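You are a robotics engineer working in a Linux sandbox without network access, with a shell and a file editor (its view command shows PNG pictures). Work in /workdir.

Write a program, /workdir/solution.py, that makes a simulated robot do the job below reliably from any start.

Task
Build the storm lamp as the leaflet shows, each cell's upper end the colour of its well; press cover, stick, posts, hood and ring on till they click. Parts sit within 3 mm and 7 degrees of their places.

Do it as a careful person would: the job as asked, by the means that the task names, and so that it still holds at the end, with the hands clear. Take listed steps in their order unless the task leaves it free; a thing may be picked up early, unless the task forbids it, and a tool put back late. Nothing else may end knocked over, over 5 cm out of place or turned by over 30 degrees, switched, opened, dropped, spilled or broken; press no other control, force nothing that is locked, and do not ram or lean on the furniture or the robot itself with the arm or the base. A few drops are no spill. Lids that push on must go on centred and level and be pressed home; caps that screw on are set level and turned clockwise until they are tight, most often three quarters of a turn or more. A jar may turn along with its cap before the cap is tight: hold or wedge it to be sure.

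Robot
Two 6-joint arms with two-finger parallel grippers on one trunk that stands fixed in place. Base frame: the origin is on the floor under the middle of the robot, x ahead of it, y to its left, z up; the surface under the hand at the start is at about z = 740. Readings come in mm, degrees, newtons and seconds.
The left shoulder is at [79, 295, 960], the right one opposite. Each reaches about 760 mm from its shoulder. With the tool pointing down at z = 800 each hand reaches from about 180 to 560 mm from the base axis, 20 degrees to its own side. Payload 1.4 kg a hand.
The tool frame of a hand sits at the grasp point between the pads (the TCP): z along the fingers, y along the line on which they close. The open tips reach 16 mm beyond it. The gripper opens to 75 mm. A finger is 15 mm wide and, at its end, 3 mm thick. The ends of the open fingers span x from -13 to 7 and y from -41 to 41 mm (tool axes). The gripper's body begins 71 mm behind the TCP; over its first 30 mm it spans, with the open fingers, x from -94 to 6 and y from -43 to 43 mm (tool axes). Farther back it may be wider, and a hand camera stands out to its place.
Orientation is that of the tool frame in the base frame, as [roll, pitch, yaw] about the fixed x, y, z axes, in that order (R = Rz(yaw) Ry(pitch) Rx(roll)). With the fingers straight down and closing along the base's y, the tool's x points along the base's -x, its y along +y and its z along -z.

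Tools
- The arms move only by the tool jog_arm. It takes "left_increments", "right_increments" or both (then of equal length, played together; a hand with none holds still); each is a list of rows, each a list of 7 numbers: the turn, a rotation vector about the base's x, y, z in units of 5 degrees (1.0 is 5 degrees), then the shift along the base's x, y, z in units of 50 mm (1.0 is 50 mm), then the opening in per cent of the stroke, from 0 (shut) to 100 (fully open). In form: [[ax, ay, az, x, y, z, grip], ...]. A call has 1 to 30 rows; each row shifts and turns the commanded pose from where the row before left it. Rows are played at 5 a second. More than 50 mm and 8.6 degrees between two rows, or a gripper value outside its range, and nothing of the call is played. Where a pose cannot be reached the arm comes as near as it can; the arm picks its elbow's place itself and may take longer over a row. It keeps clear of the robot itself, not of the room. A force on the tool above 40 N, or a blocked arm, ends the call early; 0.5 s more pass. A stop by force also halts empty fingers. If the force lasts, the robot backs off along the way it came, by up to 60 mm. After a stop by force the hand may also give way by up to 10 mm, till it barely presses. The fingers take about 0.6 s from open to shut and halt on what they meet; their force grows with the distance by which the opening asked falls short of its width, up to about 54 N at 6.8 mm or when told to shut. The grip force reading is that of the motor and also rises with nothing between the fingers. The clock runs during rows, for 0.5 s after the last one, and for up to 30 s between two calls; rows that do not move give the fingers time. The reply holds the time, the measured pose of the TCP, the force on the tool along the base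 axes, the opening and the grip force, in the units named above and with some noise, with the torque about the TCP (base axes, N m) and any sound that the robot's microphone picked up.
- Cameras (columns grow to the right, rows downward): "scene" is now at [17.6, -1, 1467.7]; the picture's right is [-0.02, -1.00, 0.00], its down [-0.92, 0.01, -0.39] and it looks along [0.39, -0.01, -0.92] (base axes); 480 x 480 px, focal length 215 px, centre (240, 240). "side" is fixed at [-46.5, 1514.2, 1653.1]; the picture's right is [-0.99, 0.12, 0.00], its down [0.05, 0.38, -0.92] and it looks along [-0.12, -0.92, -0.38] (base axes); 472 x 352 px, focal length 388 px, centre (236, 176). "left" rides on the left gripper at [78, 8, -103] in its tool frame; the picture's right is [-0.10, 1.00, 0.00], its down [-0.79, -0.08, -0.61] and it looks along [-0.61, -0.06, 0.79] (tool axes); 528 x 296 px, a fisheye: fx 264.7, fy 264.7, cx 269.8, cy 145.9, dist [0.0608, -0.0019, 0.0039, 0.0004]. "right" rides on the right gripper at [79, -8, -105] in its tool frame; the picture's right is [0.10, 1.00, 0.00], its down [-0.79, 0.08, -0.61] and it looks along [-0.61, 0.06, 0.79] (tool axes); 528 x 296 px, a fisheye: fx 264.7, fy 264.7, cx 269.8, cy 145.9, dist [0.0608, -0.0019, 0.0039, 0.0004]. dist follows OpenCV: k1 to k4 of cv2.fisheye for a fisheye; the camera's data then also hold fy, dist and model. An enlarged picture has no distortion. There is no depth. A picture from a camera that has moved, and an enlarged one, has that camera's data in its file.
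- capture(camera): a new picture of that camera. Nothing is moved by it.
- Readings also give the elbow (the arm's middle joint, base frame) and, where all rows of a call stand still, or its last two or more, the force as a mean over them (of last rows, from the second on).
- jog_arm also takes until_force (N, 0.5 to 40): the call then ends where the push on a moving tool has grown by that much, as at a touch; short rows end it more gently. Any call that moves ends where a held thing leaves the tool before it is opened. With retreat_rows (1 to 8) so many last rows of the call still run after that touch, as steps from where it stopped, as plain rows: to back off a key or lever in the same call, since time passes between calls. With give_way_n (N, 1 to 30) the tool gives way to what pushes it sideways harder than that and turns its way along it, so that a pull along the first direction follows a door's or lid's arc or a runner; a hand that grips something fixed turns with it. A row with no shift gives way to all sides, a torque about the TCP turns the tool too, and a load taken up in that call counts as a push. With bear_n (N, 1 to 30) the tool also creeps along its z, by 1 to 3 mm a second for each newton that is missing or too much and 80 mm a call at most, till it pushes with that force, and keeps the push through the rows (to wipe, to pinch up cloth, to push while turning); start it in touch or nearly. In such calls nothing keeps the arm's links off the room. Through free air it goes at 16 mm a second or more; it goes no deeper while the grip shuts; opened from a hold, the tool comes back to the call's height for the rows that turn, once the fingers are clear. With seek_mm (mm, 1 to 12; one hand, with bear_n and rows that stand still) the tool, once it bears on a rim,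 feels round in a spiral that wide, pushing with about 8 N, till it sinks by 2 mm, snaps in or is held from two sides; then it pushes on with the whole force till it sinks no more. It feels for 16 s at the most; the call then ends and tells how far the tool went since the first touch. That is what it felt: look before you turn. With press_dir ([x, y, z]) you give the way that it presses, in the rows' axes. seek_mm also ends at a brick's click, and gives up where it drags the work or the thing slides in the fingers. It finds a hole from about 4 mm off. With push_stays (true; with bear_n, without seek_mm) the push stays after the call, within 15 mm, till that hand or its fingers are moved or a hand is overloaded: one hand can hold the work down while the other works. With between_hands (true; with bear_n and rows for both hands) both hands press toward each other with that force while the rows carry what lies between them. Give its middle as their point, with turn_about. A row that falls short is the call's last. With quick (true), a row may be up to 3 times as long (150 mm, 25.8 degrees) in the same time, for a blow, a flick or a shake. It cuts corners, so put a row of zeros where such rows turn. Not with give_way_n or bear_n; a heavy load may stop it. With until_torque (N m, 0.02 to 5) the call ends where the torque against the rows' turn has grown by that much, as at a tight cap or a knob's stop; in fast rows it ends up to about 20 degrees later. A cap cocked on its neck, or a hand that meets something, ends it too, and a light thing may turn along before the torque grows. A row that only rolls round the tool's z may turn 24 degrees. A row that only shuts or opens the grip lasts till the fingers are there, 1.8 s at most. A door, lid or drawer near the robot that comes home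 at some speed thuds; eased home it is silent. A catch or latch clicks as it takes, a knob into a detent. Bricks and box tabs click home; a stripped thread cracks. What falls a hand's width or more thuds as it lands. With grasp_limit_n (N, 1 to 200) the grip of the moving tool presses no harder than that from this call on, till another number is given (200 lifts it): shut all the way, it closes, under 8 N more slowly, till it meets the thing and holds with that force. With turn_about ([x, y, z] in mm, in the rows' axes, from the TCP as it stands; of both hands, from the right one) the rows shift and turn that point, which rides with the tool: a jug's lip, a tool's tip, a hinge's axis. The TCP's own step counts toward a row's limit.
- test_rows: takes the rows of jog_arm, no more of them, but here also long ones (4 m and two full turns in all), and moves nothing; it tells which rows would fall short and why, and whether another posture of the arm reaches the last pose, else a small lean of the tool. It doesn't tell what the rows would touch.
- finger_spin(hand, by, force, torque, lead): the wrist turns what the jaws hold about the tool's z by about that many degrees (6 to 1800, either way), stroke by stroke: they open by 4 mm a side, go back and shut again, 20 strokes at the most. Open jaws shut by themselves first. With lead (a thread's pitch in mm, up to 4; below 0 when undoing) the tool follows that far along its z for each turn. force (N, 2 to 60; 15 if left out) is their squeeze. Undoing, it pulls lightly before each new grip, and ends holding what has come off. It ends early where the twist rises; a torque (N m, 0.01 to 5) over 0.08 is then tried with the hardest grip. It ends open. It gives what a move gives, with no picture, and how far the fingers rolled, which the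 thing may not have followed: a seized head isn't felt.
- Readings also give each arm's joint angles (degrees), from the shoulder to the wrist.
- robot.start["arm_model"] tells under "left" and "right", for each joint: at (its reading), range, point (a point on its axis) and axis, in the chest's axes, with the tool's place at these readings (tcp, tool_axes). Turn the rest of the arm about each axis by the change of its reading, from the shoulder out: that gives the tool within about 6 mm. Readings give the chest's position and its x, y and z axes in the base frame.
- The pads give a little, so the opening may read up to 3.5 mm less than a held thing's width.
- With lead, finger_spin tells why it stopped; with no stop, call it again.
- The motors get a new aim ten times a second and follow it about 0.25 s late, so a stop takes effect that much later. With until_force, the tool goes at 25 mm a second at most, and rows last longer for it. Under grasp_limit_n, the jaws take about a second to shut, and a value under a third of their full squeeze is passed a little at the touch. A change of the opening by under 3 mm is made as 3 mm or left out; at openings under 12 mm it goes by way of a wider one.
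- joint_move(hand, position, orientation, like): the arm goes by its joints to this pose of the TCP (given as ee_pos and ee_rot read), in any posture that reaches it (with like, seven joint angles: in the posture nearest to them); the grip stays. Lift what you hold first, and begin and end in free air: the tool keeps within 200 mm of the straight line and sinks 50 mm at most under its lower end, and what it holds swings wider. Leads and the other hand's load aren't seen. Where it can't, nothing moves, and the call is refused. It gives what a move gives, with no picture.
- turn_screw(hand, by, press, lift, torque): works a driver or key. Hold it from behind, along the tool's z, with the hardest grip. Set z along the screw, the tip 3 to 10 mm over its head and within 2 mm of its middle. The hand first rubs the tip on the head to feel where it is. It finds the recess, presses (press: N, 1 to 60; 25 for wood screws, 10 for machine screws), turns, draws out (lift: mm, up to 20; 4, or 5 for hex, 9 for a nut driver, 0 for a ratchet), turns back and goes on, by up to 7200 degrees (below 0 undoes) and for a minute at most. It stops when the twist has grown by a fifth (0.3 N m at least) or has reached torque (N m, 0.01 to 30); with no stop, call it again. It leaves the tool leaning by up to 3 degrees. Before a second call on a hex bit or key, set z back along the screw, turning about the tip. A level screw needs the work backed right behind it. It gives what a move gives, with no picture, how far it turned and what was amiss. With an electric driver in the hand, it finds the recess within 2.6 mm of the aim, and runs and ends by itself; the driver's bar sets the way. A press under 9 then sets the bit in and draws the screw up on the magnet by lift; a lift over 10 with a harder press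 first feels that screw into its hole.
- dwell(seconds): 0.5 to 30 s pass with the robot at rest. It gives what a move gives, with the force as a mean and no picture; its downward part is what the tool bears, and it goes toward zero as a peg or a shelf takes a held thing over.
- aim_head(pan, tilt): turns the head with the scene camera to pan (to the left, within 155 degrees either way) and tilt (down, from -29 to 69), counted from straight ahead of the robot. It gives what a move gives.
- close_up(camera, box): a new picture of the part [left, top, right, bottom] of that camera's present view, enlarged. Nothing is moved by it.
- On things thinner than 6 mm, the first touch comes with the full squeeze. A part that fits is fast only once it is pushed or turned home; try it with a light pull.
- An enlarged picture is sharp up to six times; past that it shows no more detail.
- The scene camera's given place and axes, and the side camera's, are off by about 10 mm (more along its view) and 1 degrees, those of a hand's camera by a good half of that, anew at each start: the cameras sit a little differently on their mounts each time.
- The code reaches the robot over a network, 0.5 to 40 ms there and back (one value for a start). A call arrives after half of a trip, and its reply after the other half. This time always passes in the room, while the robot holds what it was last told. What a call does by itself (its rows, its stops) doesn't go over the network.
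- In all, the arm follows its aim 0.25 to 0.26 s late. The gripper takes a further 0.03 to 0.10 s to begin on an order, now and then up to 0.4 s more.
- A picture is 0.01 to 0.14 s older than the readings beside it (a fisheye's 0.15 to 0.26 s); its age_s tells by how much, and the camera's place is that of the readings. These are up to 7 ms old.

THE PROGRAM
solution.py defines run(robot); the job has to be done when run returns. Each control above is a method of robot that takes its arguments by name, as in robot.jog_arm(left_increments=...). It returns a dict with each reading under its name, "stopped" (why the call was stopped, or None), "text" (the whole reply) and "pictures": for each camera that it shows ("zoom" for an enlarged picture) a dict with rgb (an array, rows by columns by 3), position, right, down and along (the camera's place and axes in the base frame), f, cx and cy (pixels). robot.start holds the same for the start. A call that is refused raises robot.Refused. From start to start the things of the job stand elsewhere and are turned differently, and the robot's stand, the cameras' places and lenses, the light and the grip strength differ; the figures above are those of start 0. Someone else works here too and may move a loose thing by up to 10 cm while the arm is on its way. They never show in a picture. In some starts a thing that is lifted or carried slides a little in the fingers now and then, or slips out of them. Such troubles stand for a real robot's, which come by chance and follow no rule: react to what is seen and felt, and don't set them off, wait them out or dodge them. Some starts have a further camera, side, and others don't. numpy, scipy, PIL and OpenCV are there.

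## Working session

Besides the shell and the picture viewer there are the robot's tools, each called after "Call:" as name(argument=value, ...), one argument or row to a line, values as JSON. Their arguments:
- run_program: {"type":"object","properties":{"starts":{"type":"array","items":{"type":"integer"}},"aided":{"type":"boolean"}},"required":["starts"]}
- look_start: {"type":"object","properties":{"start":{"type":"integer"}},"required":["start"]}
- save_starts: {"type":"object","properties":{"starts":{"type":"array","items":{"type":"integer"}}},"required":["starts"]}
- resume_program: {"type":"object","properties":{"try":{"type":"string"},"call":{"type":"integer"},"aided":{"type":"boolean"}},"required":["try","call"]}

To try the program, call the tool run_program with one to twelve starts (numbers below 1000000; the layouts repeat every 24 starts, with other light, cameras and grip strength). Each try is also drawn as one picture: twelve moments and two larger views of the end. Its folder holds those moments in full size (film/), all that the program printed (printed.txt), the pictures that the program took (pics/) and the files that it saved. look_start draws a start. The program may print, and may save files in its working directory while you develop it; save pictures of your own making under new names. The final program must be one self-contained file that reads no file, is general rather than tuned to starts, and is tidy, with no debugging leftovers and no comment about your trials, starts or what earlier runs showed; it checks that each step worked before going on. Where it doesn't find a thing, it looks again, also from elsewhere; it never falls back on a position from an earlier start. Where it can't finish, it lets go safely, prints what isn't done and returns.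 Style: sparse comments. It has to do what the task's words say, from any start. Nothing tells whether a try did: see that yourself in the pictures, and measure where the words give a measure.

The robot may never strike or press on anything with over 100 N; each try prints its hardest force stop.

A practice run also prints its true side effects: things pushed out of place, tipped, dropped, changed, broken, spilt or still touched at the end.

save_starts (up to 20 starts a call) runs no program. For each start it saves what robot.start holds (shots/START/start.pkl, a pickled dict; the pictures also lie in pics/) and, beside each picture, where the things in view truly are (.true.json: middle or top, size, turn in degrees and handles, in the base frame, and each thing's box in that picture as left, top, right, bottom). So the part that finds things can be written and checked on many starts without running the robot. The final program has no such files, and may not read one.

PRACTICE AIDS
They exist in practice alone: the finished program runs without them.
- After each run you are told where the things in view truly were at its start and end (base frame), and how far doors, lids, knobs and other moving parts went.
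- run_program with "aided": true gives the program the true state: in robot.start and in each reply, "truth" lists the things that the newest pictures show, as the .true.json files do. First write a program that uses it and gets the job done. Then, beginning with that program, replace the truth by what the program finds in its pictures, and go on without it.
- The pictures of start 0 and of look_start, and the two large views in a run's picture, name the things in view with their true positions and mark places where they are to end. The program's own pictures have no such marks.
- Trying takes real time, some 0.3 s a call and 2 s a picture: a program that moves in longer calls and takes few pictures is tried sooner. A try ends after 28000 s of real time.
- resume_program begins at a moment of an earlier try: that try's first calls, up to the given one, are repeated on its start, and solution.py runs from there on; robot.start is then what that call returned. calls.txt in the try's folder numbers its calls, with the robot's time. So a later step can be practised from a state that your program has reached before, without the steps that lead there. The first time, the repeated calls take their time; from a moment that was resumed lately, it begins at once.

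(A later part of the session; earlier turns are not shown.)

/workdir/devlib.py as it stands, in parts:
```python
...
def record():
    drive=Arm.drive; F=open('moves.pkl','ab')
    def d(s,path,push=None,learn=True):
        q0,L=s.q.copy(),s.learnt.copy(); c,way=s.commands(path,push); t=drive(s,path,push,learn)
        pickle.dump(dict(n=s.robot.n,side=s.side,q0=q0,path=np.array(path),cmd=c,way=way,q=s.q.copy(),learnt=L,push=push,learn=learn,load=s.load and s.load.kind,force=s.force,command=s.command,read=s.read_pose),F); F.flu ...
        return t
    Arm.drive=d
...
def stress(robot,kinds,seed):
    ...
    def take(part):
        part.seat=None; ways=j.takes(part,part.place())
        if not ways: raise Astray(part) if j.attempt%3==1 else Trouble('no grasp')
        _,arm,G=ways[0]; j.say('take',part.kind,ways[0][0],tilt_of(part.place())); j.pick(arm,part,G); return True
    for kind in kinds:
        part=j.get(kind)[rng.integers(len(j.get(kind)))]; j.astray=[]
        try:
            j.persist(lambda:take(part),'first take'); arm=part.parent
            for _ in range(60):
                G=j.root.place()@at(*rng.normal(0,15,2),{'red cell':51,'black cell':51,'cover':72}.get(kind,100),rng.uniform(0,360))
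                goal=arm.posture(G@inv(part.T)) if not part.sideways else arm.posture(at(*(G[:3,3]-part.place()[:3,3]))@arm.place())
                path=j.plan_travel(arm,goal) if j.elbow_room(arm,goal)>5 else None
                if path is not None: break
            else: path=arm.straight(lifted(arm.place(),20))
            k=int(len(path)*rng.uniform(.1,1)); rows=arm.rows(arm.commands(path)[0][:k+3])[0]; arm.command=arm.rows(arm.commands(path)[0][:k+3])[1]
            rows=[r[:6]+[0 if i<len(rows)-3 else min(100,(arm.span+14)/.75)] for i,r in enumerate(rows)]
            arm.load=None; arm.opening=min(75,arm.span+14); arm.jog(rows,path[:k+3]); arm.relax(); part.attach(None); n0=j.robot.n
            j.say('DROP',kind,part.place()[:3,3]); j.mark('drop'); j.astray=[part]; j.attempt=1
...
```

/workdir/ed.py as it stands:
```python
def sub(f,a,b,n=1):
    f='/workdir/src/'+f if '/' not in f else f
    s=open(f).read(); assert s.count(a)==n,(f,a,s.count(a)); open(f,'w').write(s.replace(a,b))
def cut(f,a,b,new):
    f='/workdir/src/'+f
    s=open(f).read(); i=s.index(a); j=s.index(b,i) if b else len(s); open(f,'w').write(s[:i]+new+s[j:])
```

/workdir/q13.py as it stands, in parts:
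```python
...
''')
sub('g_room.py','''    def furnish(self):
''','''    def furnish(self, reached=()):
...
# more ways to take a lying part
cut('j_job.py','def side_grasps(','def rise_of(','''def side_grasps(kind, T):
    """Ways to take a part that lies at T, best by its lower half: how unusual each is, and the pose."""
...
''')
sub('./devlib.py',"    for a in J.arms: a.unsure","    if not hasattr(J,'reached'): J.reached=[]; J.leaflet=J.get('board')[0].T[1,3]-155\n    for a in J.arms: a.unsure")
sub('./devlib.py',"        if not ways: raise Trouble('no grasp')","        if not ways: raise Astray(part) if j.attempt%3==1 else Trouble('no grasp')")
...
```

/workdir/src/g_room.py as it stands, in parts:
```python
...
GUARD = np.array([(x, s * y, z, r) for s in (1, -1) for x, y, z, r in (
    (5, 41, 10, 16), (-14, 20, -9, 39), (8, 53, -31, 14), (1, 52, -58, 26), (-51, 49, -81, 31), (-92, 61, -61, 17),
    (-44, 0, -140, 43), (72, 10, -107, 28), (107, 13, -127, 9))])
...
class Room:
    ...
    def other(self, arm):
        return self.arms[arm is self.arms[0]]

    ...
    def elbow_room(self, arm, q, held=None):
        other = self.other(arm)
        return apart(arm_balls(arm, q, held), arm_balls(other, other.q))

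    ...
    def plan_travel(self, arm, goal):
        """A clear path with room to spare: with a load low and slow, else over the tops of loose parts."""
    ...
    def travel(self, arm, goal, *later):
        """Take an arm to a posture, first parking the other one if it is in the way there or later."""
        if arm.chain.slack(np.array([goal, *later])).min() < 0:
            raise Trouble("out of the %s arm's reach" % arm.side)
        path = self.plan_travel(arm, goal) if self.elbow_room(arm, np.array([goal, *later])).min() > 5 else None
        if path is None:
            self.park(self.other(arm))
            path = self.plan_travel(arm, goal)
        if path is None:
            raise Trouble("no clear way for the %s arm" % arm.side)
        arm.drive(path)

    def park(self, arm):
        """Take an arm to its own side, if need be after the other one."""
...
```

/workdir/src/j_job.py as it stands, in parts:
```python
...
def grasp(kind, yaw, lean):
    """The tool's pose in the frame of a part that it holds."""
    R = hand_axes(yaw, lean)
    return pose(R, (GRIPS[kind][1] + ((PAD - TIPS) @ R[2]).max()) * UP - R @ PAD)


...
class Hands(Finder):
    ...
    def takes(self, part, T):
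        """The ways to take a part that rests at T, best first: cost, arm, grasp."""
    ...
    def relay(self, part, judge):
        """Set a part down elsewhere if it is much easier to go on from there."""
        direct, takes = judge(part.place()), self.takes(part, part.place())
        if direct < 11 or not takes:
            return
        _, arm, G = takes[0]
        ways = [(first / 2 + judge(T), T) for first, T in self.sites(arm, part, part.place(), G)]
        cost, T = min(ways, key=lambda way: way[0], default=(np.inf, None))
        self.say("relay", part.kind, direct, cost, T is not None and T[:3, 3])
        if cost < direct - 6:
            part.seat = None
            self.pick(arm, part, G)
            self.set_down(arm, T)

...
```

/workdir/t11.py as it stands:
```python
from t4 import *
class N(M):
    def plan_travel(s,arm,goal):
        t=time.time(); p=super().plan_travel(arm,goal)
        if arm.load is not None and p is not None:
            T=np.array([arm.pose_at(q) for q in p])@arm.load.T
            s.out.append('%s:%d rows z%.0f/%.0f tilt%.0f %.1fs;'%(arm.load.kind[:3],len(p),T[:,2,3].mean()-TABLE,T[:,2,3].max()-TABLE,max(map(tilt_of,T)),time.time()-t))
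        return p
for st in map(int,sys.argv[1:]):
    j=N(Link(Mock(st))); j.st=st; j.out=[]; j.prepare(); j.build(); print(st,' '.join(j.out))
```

```bash
cd /workdir; cat > q14.py <<'E'
from ed import *
sub('j_job.py','''        if direct < 11 or not takes:
            return
        _, arm, G = takes[0]
''','''        if not takes or direct < takes[0][0] + 9:
            return
        take, arm, G = takes[0]
''')
sub('j_job.py','if cost < direct - 6:','if take + cost < direct - 5:')
sub('g_room.py','''        path = self.plan_travel(arm, goal) if self.elbow_room(arm, np.array([goal, *later])).min() > 5 else None
''','''        needed = np.array([goal, *later, *(np.linspace(arm.q, goal, 8) if arm.load else ())])
        path = self.plan_travel(arm, goal) if self.elbow_room(arm, needed).min() > (30 if arm.load else 5) else None
''')
sub('./devlib.py',"            for _ in range(60):\n","            j.park(j.other(arm))\n            for _ in range(60):\n")
E
python q14.py; OMP_NUM_THREADS=1 python t11.py 0 10 & OMP_NUM_THREADS=1 python t11.py 17 9; wait
cat > solution.py <<'E'
import sys; sys.path.insert(0,'/workdir')
from devlib import *
def run(robot):
    h=int(abs(robot.start['left_ee_pos'][0]*10+robot.start['right_ee_pos'][1]*10)); rng=np.random.default_rng(h)
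    record(); stress(robot,['black cell','red cell','red cell','black cell','red cell']+list(rng.permutation(['cover','reflector','hood','globe','stick','post','ring']))[:4],h)
E
```

```text
17 |RELAY 12>10 bla:15 rows z47/51 tilt0 0.2s; bla:27 rows z64/68 tilt0 0.4s; red:47 rows z77/84 tilt0 0.6s; red:46 rows z76/85 tilt0 0.6s; cov:68 rows z70/72 tilt0 1.3s; |sti 8l40 sti:27 rows z75/103 tilt0 0.4s; ref:41 rows z99/160 tilt0 0.9s; glo:58 rows z85/161 tilt0 1.3s; |pos 8r40 pos:28 rows z111/166 tilt10 0.5s; |pos 6l30 pos:28 rows z74/95 tilt0 0.7s; hoo:32 rows z129/180 tilt0 0.5s; |RELAY 12>10 |rin 12l31 |pas 14r50 rin:41 rows z71/147 tilt99 0.8s; rin:48 rows z176/204 tilt19 0.8s;
9 bla:15 rows z50/51 tilt0 0.3s; |bla 14l10 bla:34 rows z47/51 tilt0 0.4s; red:43 rows z75/85 tilt0 0.6s; red:48 rows z61/63 tilt0 0.8s; cov:44 rows z57/72 tilt0 1.1s; sti:27 rows z71/103 tilt0 0.6s; ref:46 rows z130/160 tilt0 1.0s; glo:39 rows z102/161 tilt0 1.1s; pos:41 rows z129/206 tilt10 0.7s; pos:28 rows z70/95 tilt0 0.4s; hoo:52 rows z149/180 tilt0 0.9s; |rin 2r10 |pas 5l20 rin:78 rows z246/366 tilt161 1.4s; rin:42 rows z207/242 tilt44 0.3s;
0 |RELAY 16>5 bla:26 rows z46/51 tilt0 0.3s; bla:46 rows z48/51 tilt0 0.2s; red:34 rows z74/85 tilt0 0.3s; red:22 rows z44/51 tilt0 0.3s; |cov 6l10 cov:67 rows z52/72 tilt0 0.8s; sti:39 rows z64/103 tilt0 0.7s; ref:47 rows z87/160 tilt0 1.0s; glo:45 rows z86/161 tilt0 1.7s; pos:39 rows z87/95 tilt0 0.3s; pos:37 rows z108/166 tilt30 0.7s; hoo:45 rows z146/180 tilt0 0.8s; |RELAY 16>2 rin:57 rows z103/159 tilt101 0.7s; |rin 1r10 |pas 6l20 rin:36 rows z149/253 tilt100 0.2s; rin:49 rows z217/248 tilt46 0.5s;
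10 bla:18 rows z50/51 tilt0 0.3s; bla:20 rows z46/51 tilt0 0.4s; red:41 rows z60/62 tilt0 0.7s; red:43 rows z47/51 tilt0 0.6s; cov:60 rows z69/72 tilt0 1.1s; sti:38 rows z70/103 tilt0 0.6s; ref:39 rows z95/160 tilt0 0.8s; glo:53 rows z85/161 tilt0 1.3s; pos:85 rows z196/387 tilt38 0.8s; pos:44 rows z73/95 tilt0 0.3s; hoo:47 rows z150/180 tilt0 1.2s; |rin 9l31 |pas 10r30 rin:53 rows z70/151 tilt100 0.7s; rin:27 rows z179/204 tilt27 0.4s;
```

Call:
run_program(
  starts=[8,12,16,19,22,18],
  aided=true,
)

```text
start 8: the program ran to its end; ended at 999 s after 568 calls; force stops 0; side effects: none; picture: runs/034_start8/film.png
truly, at the start (base frame, mm): lamp base middle [349.0, -55.0, 757.0], turned 176.0 degrees; lamp cell middle [401.0, 261.0, 765.0], turned -57.0 degrees; lamp cell middle [455.0, 208.0, 765.0], turned 90.0 degrees; lamp cell middle [265.0, 70.0, 770.0], turned 90.0 degrees; lamp cell middle [330.0, 70.0, 770.0], turned 90.0 degrees; reflector middle [314.0, -363.0, 753.0], turned -173.0 degrees; clear globe middle [408.0, -423.0, 784.0], turned 17.0 degrees; cell cover middle [286.0, -204.0, 770.0], turned -125.0 degrees; light stick middle [465.0, 150.0, 781.0], turned -90.0 degrees; guard post middle [400.0, 150.0, 798.0], turned -90.0 degrees; guard post middle [400.0, 70.0, 798.0], turned -90.0 degrees; lamp hood middle [436.0, -197.0, 756.0], turned -41.0 degrees; carrying ring middle [474.0, 16.0, 748.0], turned -97.0 degrees; cross divider middle [260.0, 435.0, 782.0], turned -90.0 degrees; cross divider middle [312.0, 435.0, 782.0], turned -90.0 degrees; cross divider middle [364.0, 435.0, 782.0], turned -90.0 degrees
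truly, at the end (base frame, mm): lamp base middle [349.0, -56.0, 757.0], turned 176.0 degrees; lamp cell middle [269.0, 200.0, 753.0], turned 88.0 degrees; lamp cell middle [271.0, -5.0, 753.0], turned -156.0 degrees; lamp cell middle [447.0, -93.0, 753.0], turned 117.0 degrees; lamp cell middle [421.0, -311.0, 765.0], turned 102.0 degrees; reflector middle [317.0, -342.0, 753.0], turned -163.0 degrees; clear globe middle [408.0, -423.0, 784.0], turned 17.0 degrees; cell cover middle [286.0, -204.0, 770.0], turned -125.0 degrees; light stick middle [462.0, 125.0, 793.0], turned -95.0 degrees; guard post middle [400.0, 150.0, 798.0], turned -90.0 degrees; guard post middle [396.0, 61.0, 807.0], turned -97.0 degrees; lamp hood middle [436.0, -197.0, 756.0], turned -41.0 degrees; carrying ring middle [364.0, -266.0, 748.0], turned -81.0 degrees; cross divider middle [364.0, 435.0, 782.0], turned -90.0 degrees; short mould wall middle [420.0, 435.0, 771.0], turned -90.0 degrees; cross divider middle [312.0, 435.0, 782.0], turned -90.0 degrees
black cell found 11 calls est [278. -21. 752.] tilt 90 true ([277.0, -20.0, 753.0], 90) | ok (0)
red cell found 21 calls est [419. 226. 753.] tilt 91 true ([412.0, 227.0, 753.0], 90) | again: no place for the red cell
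red cell found 7 calls est [436. 213. 765.] tilt 0 true ([431.0, 216.0, 765.0], 0) | ok (0)
black cell found 13 calls est [351. -41. 799.] tilt 0 true ([351.0, -40.0, 799.0], 180) | ok (0)
red cell found 7 calls est [353. 146. 771.] tilt 90 true ([348.0, 147.0, 771.0], 89) | ok (0)
stick found 12 calls est [466. 123. 795.] tilt 0 true ([461.0, 125.0, 793.0], 0) | ok (0)
ring found 32 calls est [419. -17. 748.] tilt 100 true ([413.0, -16.0, 748.0], 101) | ok (0)
post found 17 calls est [400.  58. 808.] tilt 0 true ([396.0, 61.0, 807.0], 1) | ok (0)
reflector found 7 calls est [ 324. -325.  753.] tilt 0 true ([322.0, -323.0, 753.0], 0) | ok (0)

start 12: the program ran to its end; ended at 1171 s after 650 calls; force stops 0; side effects: bowl leaflet was pushed out of place; picture: runs/034_start12/film.png
truly, at the start (base frame, mm): lamp base middle [434.0, -49.0, 757.0], turned -59.0 degrees; lamp cell middle [308.0, 239.0, 765.0], turned 48.0 degrees; lamp cell middle [336.0, 20.0, 765.0], turned 133.0 degrees; lamp cell middle [277.0, 87.0, 770.0], turned 92.0 degrees; lamp cell middle [342.0, 90.0, 770.0], turned 92.0 degrees; reflector middle [248.0, -323.0, 753.0], turned 168.0 degrees; clear globe middle [478.0, -296.0, 784.0], turned -88.0 degrees; cell cover middle [352.0, -429.0, 770.0], turned 172.0 degrees; light stick middle [474.0, 174.0, 781.0], turned -88.0 degrees; guard post middle [409.0, 172.0, 798.0], turned -88.0 degrees; guard post middle [412.0, 92.0, 798.0], turned -88.0 degrees; lamp hood middle [364.0, -199.0, 756.0], turned -74.0 degrees; carrying ring middle [263.0, -57.0, 748.0], turned 129.0 degrees; lamp parts board middle [375.0, 131.0, 749.0], turned -88.0 degrees; storm lamp leaflet middle [624.0, -48.0, 873.0], turned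 -90.0 degrees; cross divider middle [312.0, 435.0, 782.0], turned -90.0 degrees
truly, at the end (base frame, mm): lamp base middle [433.0, -49.0, 757.0], turned -59.0 degrees; lamp cell middle [371.0, 152.0, 771.0], turned 64.0 degrees; lamp cell middle [470.0, -157.0, 765.0], turned -142.0 degrees; lamp cell middle [283.0, -137.0, 753.0], turned -63.0 degrees; lamp cell middle [337.0, 3.0, 753.0], turned 22.0 degrees; reflector middle [332.0, -302.0, 753.0], turned -177.0 degrees; clear globe middle [432.0, -291.0, 784.0], turned 59.0 degrees; cell cover middle [381.0, -389.0, 770.0], turned 151.0 degrees; light stick middle [474.0, 174.0, 781.0], turned -88.0 degrees; guard post middle [409.0, 172.0, 798.0], turned -87.0 degrees; guard post middle [412.0, 92.0, 798.0], turned -88.0 degrees; lamp hood middle [389.0, -191.0, 756.0], turned -72.0 degrees; carrying ring middle [263.0, -57.0, 748.0], turned 129.0 degrees; storm lamp leaflet middle [630.0, -48.0, 873.0], turned -89.0 degrees; cross divider middle [364.0, 435.0, 782.0], turned -90.0 degrees; short mould wall middle [420.0, 435.0, 771.0], turned -90.0 degrees
black cell found 9 calls est [370. -73. 752.] tilt 90 true ([365.0, -70.0, 753.0], 90) | ok (0)
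red cell found 7 calls est [402. 149. 771.] tilt 90 true ([394.0, 152.0, 771.0], 90) | again: no place for the red cell
red cell found 14 calls est [413. -52. 790.] tilt 42 true ([406.0, -54.0, 791.0], 42) | ok (0)
black cell found 9 calls est [384.  29. 753.] tilt 90 true ([377.0, 30.0, 753.0], 90) | ok (0)
red cell found 12 calls est [424. -59. 798.] tilt 0 true ([416.0, -58.0, 799.0], 0) | ok (0)
reflector found 12 calls est [440. -63. 789.] tilt 0 true ([434.0, -64.0, 787.0], 0) | ok (0)
cover found 7 calls est [ 335. -311.  770.] tilt 0 true ([329.0, -308.0, 770.0], 0) | ok (0)
hood found 7 calls est [ 370. -200.  756.] tilt 0 true ([364.0, -199.0, 756.0], 0) | ok (0)
globe found 20 calls est [ 554. -215.  769.] tilt 89 true ([458.0, -116.0, 798.0], 46) | ok (1)

start 16: the program ran to its end; ended at 1924 s after 927 calls; force stops 0; side effects: none; picture: runs/034_start16/film.png
truly, at the start (base frame, mm): lamp base middle [383.0, -112.0, 757.0], turned -87.0 degrees; lamp cell middle [401.0, 169.0, 765.0], turned 6.0 degrees; lamp cell middle [456.0, 159.0, 765.0], turned -80.0 degrees; lamp cell middle [265.0, 20.0, 770.0], turned 90.0 degrees; lamp cell middle [330.0, 20.0, 770.0], turned 90.0 degrees; reflector middle [336.0, -471.0, 753.0], turned 26.0 degrees; clear globe middle [455.0, -431.0, 784.0], turned 81.0 degrees; cell cover middle [266.0, -261.0, 770.0], turned -120.0 degrees; light stick middle [465.0, 100.0, 781.0], turned -90.0 degrees; guard post middle [400.0, 100.0, 798.0], turned -90.0 degrees; guard post middle [400.0, 20.0, 798.0], turned -90.0 degrees; lamp hood middle [436.0, -264.0, 756.0], turned -46.0 degrees; carrying ring middle [286.0, -53.0, 748.0], turned -131.0 degrees; cross divider middle [312.0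, 385.0, 782.0], turned -90.0 degrees; cross divider middle [260.0, 385.0, 782.0], turned -90.0 degrees; cross divider middle [364.0, 385.0, 782.0], turned -90.0 degrees
truly, at the end (base frame, mm): 
black cell found 22 calls est [382. -48. 753.] tilt 90 true ([384.0, -53.0, 753.0], 90) | ok (0)
red cell found 14 calls est [382. -89. 799.] tilt 0 true ([384.0, -94.0, 799.0], 0) | ok (0)
red cell found 7 calls est [ 259. -153.  753.] tilt 91 true ([261.0, -158.0, 753.0], 90) | ok (0)
black cell found 12 calls est [ 366. -126.  787.] tilt 90 true ([367.0, -130.0, 787.0], 90) | ok (0)
red cell LOST 164 calls est [ 431. -277.  866.] tilt 44 true [([309.0, -57.0, 753.0], 90), ([349.0, -306.0, 753.0], 90), ([339.0, -387.0, 753.0], 90), ([330.0, 20.0, 770.0], 180)]
cover LOST 210 calls est [148. 205. 795.] tilt 79 true [([211.0, -132.0, 773.0], 160)]
stick found 12 calls est [421.  34. 794.] tilt 0 true ([465.0, 100.0, 781.0], 0) | ok (0)
ring: first take: the ring is not where it should be
globe found 7 calls est [ 326. -166.  769.] tilt 90 true ([455.0, -431.0, 784.0], 0) | ok (1)

start 19: the program ran to its end; ended at 1270 s after 695 calls; force stops 0; side effects: none; picture: runs/034_start19/film.png
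truly, at the start (base frame, mm): lamp base middle [450.0, -57.0, 757.0], turned 83.0 degrees; lamp cell middle [306.0, 147.0, 770.0], turned 90.0 degrees; lamp cell middle [297.0, 207.0, 765.0], turned -47.0 degrees; lamp cell middle [306.0, 67.0, 770.0], turned 90.0 degrees; lamp cell middle [371.0, 67.0, 770.0], turned 90.0 degrees; reflector middle [352.0, -336.0, 753.0], turned -96.0 degrees; clear globe middle [505.0, -350.0, 784.0], turned 117.0 degrees; cell cover middle [318.0, -221.0, 770.0], turned -138.0 degrees; light stick middle [506.0, 147.0, 781.0], turned -90.0 degrees; guard post middle [441.0, 147.0, 798.0], turned -90.0 degrees; guard post middle [441.0, 67.0, 798.0], turned -90.0 degrees; lamp hood middle [489.0, -206.0, 756.0], turned -45.0 degrees; carrying ring middle [487.0, 295.0, 748.0], turned -102.0 degrees; lamp parts board middle [406.0, 107.0, 749.0], turned -90.0 degrees; cross divider middle [310.0, 435.0, 782.0], turned -90.0 degrees; cross divider middle [362.0, 435.0, 782.0], turned -90.0 degrees
truly, at the end (base frame, mm): lamp base middle [450.0, -58.0, 757.0], turned 83.0 degrees; lamp cell middle [402.0, -157.0, 753.0], turned 100.0 degrees; lamp cell middle [418.0, 236.0, 753.0], turned 57.0 degrees; lamp cell middle [300.0, -27.0, 753.0], turned -177.0 degrees; lamp cell middle [334.0, -88.0, 753.0], turned 125.0 degrees; reflector middle [390.0, -314.0, 753.0], turned -166.0 degrees; clear globe middle [475.0, -316.0, 784.0], turned 53.0 degrees; cell cover middle [318.0, -221.0, 770.0], turned -138.0 degrees; light stick middle [503.0, 158.0, 781.0], turned -96.0 degrees; guard post middle [437.0, 156.0, 798.0], turned -91.0 degrees; guard post middle [440.0, 76.0, 798.0], turned -91.0 degrees; lamp hood middle [470.0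, -213.0, 756.0], turned -31.0 degrees; carrying ring middle [463.0, 273.0, 748.0], turned -97.0 degrees; short mould wall middle [470.0, 435.0, 771.0], turned -90.0 degrees; short mould wall middle [528.0, 435.0, 771.0], turned -90.0 degrees; cross divider middle [414.0, 435.0, 782.0], turned -90.0 degrees
black cell found 9 calls est [471.  17. 753.] tilt 89 true ([469.0, 25.0, 753.0], 90) | ok (0)
red cell found 11 calls est [464.   8. 753.] tilt 90 true ([466.0, 20.0, 753.0], 90) | ok (2)
red cell found 12 calls est [367.  46. 783.] tilt 1 true ([368.0, 53.0, 783.0], 0) | ok (0)
black cell found 9 calls est [340. -51. 752.] tilt 89 true ([346.0, -44.0, 753.0], 90) | ok (0)
red cell found 9 calls est [383. -59. 753.] tilt 90 true ([389.0, -51.0, 753.0], 90) | ok (0)
reflector found 10 calls est [ 415. -210.  756.] tilt 9 true ([425.0, -200.0, 757.0], 9) | ok (0)
hood found 12 calls est [444. -77. 792.] tilt 0 true ([451.0, -67.0, 790.0], 0) | ok (0)
globe found 12 calls est [451. -71. 821.] tilt 0 true ([458.0, -62.0, 819.0], 0) | ok (0)
ring found 12 calls est [363.  73. 763.] tilt 92 true ([361.0, 81.0, 762.0], 92) | ok (0)

start 22: the program ran to its end; ended at 1598 s after 855 calls; force stops 0; side effects: sl base is still touched; picture: runs/034_start22/film.png
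truly, at the start (base frame, mm): lamp base middle [378.0, 7.0, 757.0], turned 110.0 degrees; lamp cell middle [215.0, 200.0, 770.0], turned 90.0 degrees; lamp cell middle [292.0, 289.0, 765.0], turned -76.0 degrees; lamp cell middle [215.0, 120.0, 770.0], turned 90.0 degrees; lamp cell middle [280.0, 120.0, 770.0], turned 90.0 degrees; reflector middle [308.0, -267.0, 753.0], turned -162.0 degrees; clear globe middle [264.0, -385.0, 784.0], turned -85.0 degrees; cell cover middle [224.0, -120.0, 770.0], turned -106.0 degrees; light stick middle [415.0, 200.0, 781.0], turned -90.0 degrees; guard post middle [350.0, 200.0, 798.0], turned -90.0 degrees; guard post middle [350.0, 120.0, 798.0], turned -90.0 degrees; lamp hood middle [388.0, -136.0, 756.0], turned -46.0 degrees; carrying ring middle [361.0, 313.0, 748.0], turned -83.0 degrees; lamp parts board middle [315.0, 160.0, 749.0], turned -90.0 degrees; cross divider middle [314.0, 485.0, 782.0], turned -90.0 degrees; short mould wall middle [370.0, 485.0, 771.0], turned -90.0 degrees
truly, at the end (base frame, mm): lamp base middle [381.0, 11.0, 757.0], turned 110.0 degrees; lamp cell middle [215.0, 200.0, 770.0], turned 90.0 degrees; lamp cell middle [299.0, -202.0, 753.0], turned 111.0 degrees; lamp cell middle [215.0, 120.0, 770.0], turned 90.0 degrees; lamp cell middle [255.0, 5.0, 753.0], turned 7.0 degrees; reflector middle [314.0, -46.0, 764.0], turned -15.0 degrees; clear globe middle [264.0, -385.0, 784.0], turned -85.0 degrees; cell cover middle [224.0, -120.0, 770.0], turned -106.0 degrees; light stick middle [409.0, 68.0, 748.0], turned 64.0 degrees; guard post middle [350.0, 200.0, 798.0], turned -90.0 degrees; guard post middle [350.0, 120.0, 798.0], turned -90.0 degrees; lamp hood middle [332.0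, -97.0, 756.0], turned 1.0 degrees; carrying ring middle [451.0, 142.0, 758.0], turned -79.0 degrees; lamp parts board middle [315.0, 160.0, 749.0], turned -90.0 degrees; storm lamp leaflet middle [588.0, 6.0, 873.0], turned -89.0 degrees; bowl hood middle [730.0, -80.0, 772.0], turned 145.0 degrees
black cell found 9 calls est [269.  50. 753.] tilt 89 true ([269.0, 52.0, 753.0], 90) | ok (0)
red cell found 13 calls est [373.  19. 798.] tilt 0 true ([371.0, 19.0, 799.0], 0) | ok (0)
red cell found 9 calls est [365. -85. 752.] tilt 90 true ([363.0, -82.0, 753.0], 90) | ok (0)
black cell found 7 calls est [300. -22. 752.] tilt 90 true ([299.0, -20.0, 753.0], 90) | ok (0)
red cell found 14 calls est [411.   9. 787.] tilt 89 true ([406.0, 11.0, 787.0], 90) | ok (0)
hood found 14 calls est [366.   6. 792.] tilt 0 true ([363.0, 6.0, 790.0], 0) | ok (0)
reflector found 45 calls est [315. -47. 769.] tilt 99 true ([314.0, -46.0, 764.0], 98) | again: the reflector is not where it should be
ring found 12 calls est [452. 142. 757.] tilt 61 true ([448.0, 142.0, 760.0], 61) | again: the ring is not where it should be
stick found 30 calls est [402.  56. 749.] tilt 90 true ([402.0, 56.0, 748.0], 90) | again: the stick is not where it should be

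start 18: the program ran to its end; ended at 1504 s after 820 calls; force stops 0; side effects: none; picture: runs/034_start18/film.png
truly, at the start (base frame, mm): lamp base middle [292.0, 16.0, 757.0], turned -12.0 degrees; lamp cell middle [312.0, 306.0, 765.0], turned 53.0 degrees; lamp cell middle [436.0, 275.0, 765.0], turned 37.0 degrees; lamp cell middle [215.0, 120.0, 770.0], turned 90.0 degrees; lamp cell middle [280.0, 120.0, 770.0], turned 90.0 degrees; reflector middle [282.0, -284.0, 753.0], turned 45.0 degrees; clear globe middle [424.0, -331.0, 784.0], turned 41.0 degrees; cell cover middle [237.0, -163.0, 770.0], turned -125.0 degrees; light stick middle [415.0, 200.0, 781.0], turned -90.0 degrees; guard post middle [350.0, 200.0, 798.0], turned -90.0 degrees; guard post middle [350.0, 120.0, 798.0], turned -90.0 degrees; lamp hood middle [368.0, -181.0, 756.0], turned -179.0 degrees; carrying ring middle [409.0, -11.0, 748.0], turned 122.0 degrees; lamp parts board middle [315.0, 160.0, 749.0], turned -90.0 degrees; storm lamp leaflet middle [574.0, 2.0, 873.0], turned -90.0 degrees; cross divider middle [314.0, 485.0, 782.0], turned -90.0 degrees
truly, at the end (base frame, mm): 
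black cell found 15 calls est [298.   5. 799.] tilt 0 true ([299.0, 4.0, 799.0], 180) | ok (0)
red cell found 7 calls est [259. 271. 752.] tilt 90 true ([312.0, 306.0, 765.0], 0) | ok (0)
red cell found 12 calls est [270. 120. 768.] tilt 62 true ([215.0, 120.0, 770.0], 180) | ok (0)
black cell found 16 calls est [307.   7. 798.] tilt 0 true ([338.0, -76.0, 765.0], 180) | ok (0)
red cell found 26 calls est [418.  69. 753.] tilt 91 true ([338.0, -76.0, 765.0], 180) | ok (0)
stick found 10 calls est [403. 177. 794.] tilt 0 true ([415.0, 200.0, 781.0], 0) | ok (0)
post found 70 calls est [445.  42. 774.] tilt 63 true ([350.0, 120.0, 798.0], 0) | again: the post is not where it should be
reflector found 7 calls est [ 278. -284.  753.] tilt 0 true ([282.0, -284.0, 753.0], 0) | ok (0)
globe found 29 calls est [ 418. -285.  769.] tilt 90 true ([424.0, -331.0, 784.0], 0) | ok (0)
```

```bash
cd /workdir
for s in 8 12; do echo "== $s"; grep -B9 -m1 "no place for the red" runs/034_start$s/log.txt | cut -c1-140; done; echo == 22; awk '/DROP reflector/,/RESULT reflector/' runs/034_start22/log.txt | grep -v view | cut -c1-130 | head -60
```

```text
== 8
161 view 105 1.21
164 inspect red cell [np.float64(0.51), np.float64(0.35)] red cell
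164 take red cell 0.05 90.51
    167 l red cell score 0.43 n 111 sur 1 [-2.4 -0.  -0.5  0.   0.1  0.1]
    168 l red cell score 0.42 n 340 sur 2 [ 2.  -0.2  2.  -0.2  0.  -0. ]
    171 l red cell score 0.42 n 354 sur 1 [ 0.4  0.8 -0.2 -0.  -0.1 -0. ]
    173 l red cell score 0.41 n 349 sur 1 [-0.5 -0.3  1.1 -0.2  0.1  0. ]
174 width 24.50
    176 l red cell score 0.37 n 384 sur 0 [-0.2  0.   0.2 -0.2  0.7  0.1]
178 TROUBLE no place for the red cell
== 12
183 find red cell [393.  130.3] 0.46
183 view 115 1.15
186 inspect red cell [np.float64(0.46), np.float64(0.36)] red cell
186 take red cell 8.96 89.85
    191 l red cell score 0.41 n 335 sur 1 [ 1.5  0.2 -0.3 -0.   0.2  0.1]
    194 l red cell score 0.39 n 341 sur 0 [ 0.6 -0.   0.1  0.   0.1  0. ]
    197 l red cell score 0.39 n 338 sur 0 [ 0.   0.1 -0.5 -0.   0.   0. ]
201 width 48.90
    203 l red cell score 0.31 n 401 sur 0 [-0.4 -0.3 -0.3 -0.1  0.2  0.1]
205 TROUBLE no place for the red cell
== 22
463 DROP reflector [353.1  -6.4 789.5]
463 ===== drop t=136
467 find reflector [353.   -6.4] 0 0.30 [287.9   9.  793.4] 96.03
    472 l reflector score 0.12 n 153 sur -1 [-17.  -19.9  22.    1.6 -12.5  -0.2]
472 pin reflector 0 [287.9   9.  793.4] 96.03
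    477 r reflector score 0.10 n 181 sur -1 [-6.2 25.5  0.5 -5.5 -8.2 -0. ]
477 pin reflector 0 [287.9   9.  793.4] 96.03
482 find reflector [390.  40.] 0 0.34 [357.2  18.8 750.7] 1.67
    485 l reflector score 0.07 n 113 sur -1 [ 6.8 -4.4  7.6  6.9 -0.2  0.1]
485 pin reflector 0 [357.2  18.8 750.7] 1.67
    490 r reflector score 0.13 n 179 sur -1 [ -0.4 -31.6   4.7  -2.2  -5.5  -0.2]
490 pin reflector 0 [357.2  18.8 750.7] 1.67
493 find reflector [ 390. -120.] 0 0.27 [ 291.4 -174.3  760.8] 47.30
498 find reflector [230.  40.] 0 0.36 [317.  -26.5 771.3] 99.16
    503 r reflector score 0.30 n 264 sur 1 [ 1.4  2.   8.8  0.  -0.1 -0. ]
503 pin reflector 1 [317.  -35.3 771.8] 99.23
    508 l reflector score 0.30 n 146 sur 3 [-1.2 -2.2 -3.4  0.2 -0.3 -0.2]
508 pin reflector 2 [317.5 -34.1 770.6] 99.26
508 TROUBLE no grasp
509 TROUBLE the reflector is not where it should be
515 find reflector [315.3 -46.8] 0 0.28 [322.4  33.3 784.4] 40.22
    520 l reflector score 0.14 n 201 sur -1 [-12.   10.   -9.7   0.9  -7.6  -0.1]
520 pin reflector 0 [322.4  33.3 784.4] 40.22
    525 r reflector score 0.21 n 205 sur -1 [ 34.6 -23.   10.4  10.5  -0.1   0.3]
525 pin reflector 0 [322.4  33.3 784.4] 40.22
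528 find reflector [ 390. -120.] 0 0.42 [315.1 -33.5 771.1] 97.89
    531 r reflector score 0.37 n 195 sur 0 [ 1.5 -2.4  0.2  0.7 -0.5 -0. ]
531 pin reflector 1 [316.3 -33.6 768.9] 98.56
    536 l reflector score 0.28 n 174 sur 3 [-0.4  0.6 -3.8  0.  -0.1 -0.1]
536 pin reflector 2 [316.9 -32.5 769.3] 98.69
536 TROUBLE no grasp
537 TROUBLE no grasp
538 TROUBLE the reflector is not where it should be
544 find reflector [314.7 -45.1] 0 0.23 [342.3 -27.  806.1] 39.54
547 find reflector [ 390. -120.] 0.15 0.25 [ 289.8 -191.3  754.9] 69.43
548 find reflector [230.  40.] 0 0.34 [276.4  91.  736.9] 52.84
    553 l reflector score 0.00 n 0 sur -1 [0. 0. 0. 0. 0. 0.]
553 pin reflector 0 [276.4  91.  736.9] 52.84
    559 r reflector score 0.26 n 201 sur 12 [ 13.3   8.7  -2.2 -20.4   0.2   0.1]
559 pin reflector 1 [263.7  84.3 742.1] 32.42
    566 l reflector score 0.03 n 158 sur -1 [ 2.2 -1.   2.   0.   0.6  0. ]
566 pin reflector 1 [263.7  84.3 742.1] 32.42
572 find reflector [ 230. -120.] 0 0.27 [ 306.7 -214.9  742.6] 73.25
575 find reflector [390.  40.] 0.16 0.24 [362.2   4.3 777.6] 100.58
576 find reflector [390. 200.] 0.14 0.40 [478.  212.3 784. ] 89.90
    579 l reflector score 0.17 n 200 sur -1 [ -1.2  -0.9 -25.8   1.4   1.3  -0. ]
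579 pin reflector 0 [478.  212.3 784. ] 89.90
    584 r reflector score 0.07 n 204 sur -1 [  5.7  23.5 -20.5   3.1   5.6   0.2]
584 pin reflector 0 [478.  212.3 784. ] 89.90
587 find reflector [ 390. -280.] 0.10 0.19 [ 313.4 -211.9  759.2] 90.15
590 find reflector [ 230. -280.] 0.08 0.22 [ 305.1 -225.8  764.3] 60.84
593 find reflector [230. 200.] 0.09 0.26 [321.5 238.5 778.4] 66.47
594 find reflector [230. 360.] 0.08 0.24 [183.5 453.3 791.7] 88.29
597 find reflector [ 390. -440.] 0.08 0.29 [ 478.2 -534.5  828.8] 82.12
    600 r reflector score 0.28 n 170 sur 14 [31.9  4.4  1.9  1.7  6.8  0.2]
600 pin reflector 1 [ 497.3 -547.1  836. ] 83.86
    603 r reflector score 0.28 n 144 sur 7 [ 7.6 -4.7  1.8 -0.1 -0.4  0. ]
603 pin reflector 2 [ 498.9 -549.4  833.4] 83.77
603 TROUBLE no grasp
605 TROUBLE no grasp
```

```bash
cd /workdir; echo == 22 ring; awk '/DROP ring/,/RESULT ring/' runs/034_start22/log.txt | grep -v view | cut -c1-130 | head -24; echo == 22 stick; awk '/DROP stick/,/RESULT stick/' runs/034_start22/log.txt | grep -v view | cut -c1-130 | head -44
```

```text
== 22 ring
628 DROP ring [444.6 105.1 835.6]
628 ===== drop t=182
632 find ring [414.6 101.7] 0.14 0.28 [497.5 153.4 719.1] 45.58
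    635 l ring score 0.46 n 238 sur 21 [-0.2  3.  31.4 16.2 -3.8 -9.6]
635 pin ring 1 [478.2 147.4 741.8] 61.45
    640 r ring score 0.35 n 71 sur 3 [-0.2  1.8 -1.4 -0.7 -0.3  0.3]
640 pin ring 2 [478.4 148.  742.6] 61.17
640 TROUBLE no grasp
641 TROUBLE the ring is not where it should be
646 find ring [452.2 142. ] 0.15 0.46 [485.1 123.7 738.7] 63.00
    649 l ring score 0.36 n 133 sur 1 [ 5.8  1.4  3.8  0.2 -5.4 -0.3]
649 pin ring 1 [481.3 119.5 742.3] 64.30
    654 r ring score 0.24 n 110 sur 12 [-3.7  1.8  8.5  0.2  0.3  0.8]
654 pin ring 1 [478.6 122.9 744.8] 64.09
    659 l ring score 0.25 n 163 sur 1 [-0.   0.2  2.3 -0.2  0.6 -0.2]
659 pin ring 1 [478.2 123.4 745.4] 64.02
662 find ring [390. 200.] 0.12 0.18 [481.5 291.1 753.4] 46.14
663 find ring [390.  40.] 0 0.24 [361.8  -1.7 795.3] 50.01
666 find ring [390. 360.] 0.13 0.31 [429.4 449.4 744.3] 37.48
    669 l ring score 0.29 n 108 sur 1 [ 8.7 -0.9  5.7 -3.4 -3.7  0.5]
669 pin ring 1 [428.1 441.8 744. ] 32.97
    672 l ring score 0.11 n 192 sur -1 [-2.  -0.7 -4.3 -0.5 -2.  -0.5]
672 pin ring 1 [428.1 441.8 744. ] 32.97
    675 l ring score 0.08 n 234 sur -1 [-0.9 -1.7 -6.8  0.6 -0.4  0.3]
== 22 stick
792 DROP stick [395.5  80.6 795.1]
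792 ===== drop t=239
796 find stick [395.6  80.6] 0.44
799 inspect stick [] None
804 inspect stick [] None
809 inspect stick [] None
814 inspect stick [] None
819 find stick [390.  40.] 0.43
822 inspect stick [np.float64(0.47), np.float64(0.29)] stick
822 TROUBLE no grasp
823 TROUBLE the stick is not where it should be
827 find stick [402.2  56.1] 0.44 0.45 [374.   70.3 746.2] 88.86
830 inspect stick [np.float64(0.5), np.float64(0.29)] stick
830 TROUBLE no grasp
831 TROUBLE no grasp
832 TROUBLE the stick is not where it should be
836 find stick [405.1  56.1] 0.46
839 inspect stick [np.float64(0.49), np.float64(0.36)] stick
839 TROUBLE no grasp
840 TROUBLE no grasp
841 take stick 25.21 89.60
    844 l base score 0.42 n 422 sur 4 [-1.1  2.3  0.3  0.2  0.  -0.6]
    844 l hood score 0.29 n 226 sur -1 [ 1.6 -0.4  0.3 -0.1 -0.4 -0.3]
    844 l ring score 0.54 n 90 sur 1 [-0.7  0.3 -0.9  0.2  0.2 -0.3]
    845 l stick score 0.38 n 403 sur 2 [-0.3  2.5 -1.7  0.9 -0.1  0. ]
    848 l stick score 0.35 n 417 sur 1 [-0.3  0.1 -1.4  0.4 -0.   0. ]
    851 l stick score 0.35 n 417 sur 1 [ 0.3 -0.5  0.6  0.1 -0.2 -0. ]
855 width 0.00
855 TROUBLE the stick is not where it should be
855 RESULT stick found 30 calls est [402.  56. 749.] tilt 90 true ([402.0, 56.0, 748.0], 90) | again: the stick is not where it sh
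```

```bash
cd /workdir && ls && wc -l src/* && cat mk.py && cat dev_solution.py
```

```text
__pycache__
b1.py
b2.py
b3.py
b4.py
cal.pkl
cal1.py
cal2.py
d1.py
d2.py
d3.py
d4.py
d5.py
dev0.py
dev1.py
dev2.py
dev_solution.py
devlib.py
e1.py
e2.py
ed.py
f1.py
f2.py
f3.py
fit0.py
g1.py
g2.py
g3.py
g4.py
g5.py
g6.py
g7.py
g8.py
g9.py
geo.py
id1.py
id2.py
kin.py
lay.py
lg.py
lib.py
log.txt
mk.py
mock.py
mont.py
pics
plot.py
q1.py
q10.py
q11.py
q12.py
q13.py
q14.py
q2.py
q3.py
q4.py
q5.py
q6.py
q7.py
q8.py
q9.py
r1.py
runs
shots
solution.py
src
st.py
start0
survey.pkl
t1.py
t10.py
t11.py
t2.py
t3.py
t4.py
t5.py
t6.py
t7.py
t8.py
t9.py
   100 src/a_math.py
   127 src/b_shape.py
   131 src/c_parts.py
   206 src/d_vision.py
    82 src/e_world.py
   258 src/f_arm.py
   229 src/g_room.py
   142 src/h_eyes.py
   303 src/i_find.py
   336 src/j_job.py
   323 src/k_lamp.py
  2237 total
# builds the self-contained program
import glob,re,ast,sys
s=''.join(open(f).read() for f in sorted(glob.glob('/workdir/src/*.py')))
s=re.sub(r'    def (note|say)\(self, \*\w+\):\n        pass\n\n','',s)
s=re.sub(r'(?m)^ *self\.(say|note|mark)\(.*\n','',s)
s=s.replace('text = arm.drive([here]','arm.drive([here]')
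ast.parse(s); assert not re.search(r'self\.(say|note|mark)\(',s)
open(sys.argv[1] if len(sys.argv)>1 else '/workdir/solution.py','w').write(s); print(s.count('\n'),'lines')
import sys; sys.path.insert(0,'/workdir')
from devlib import *
def run(robot): go(robot)
```

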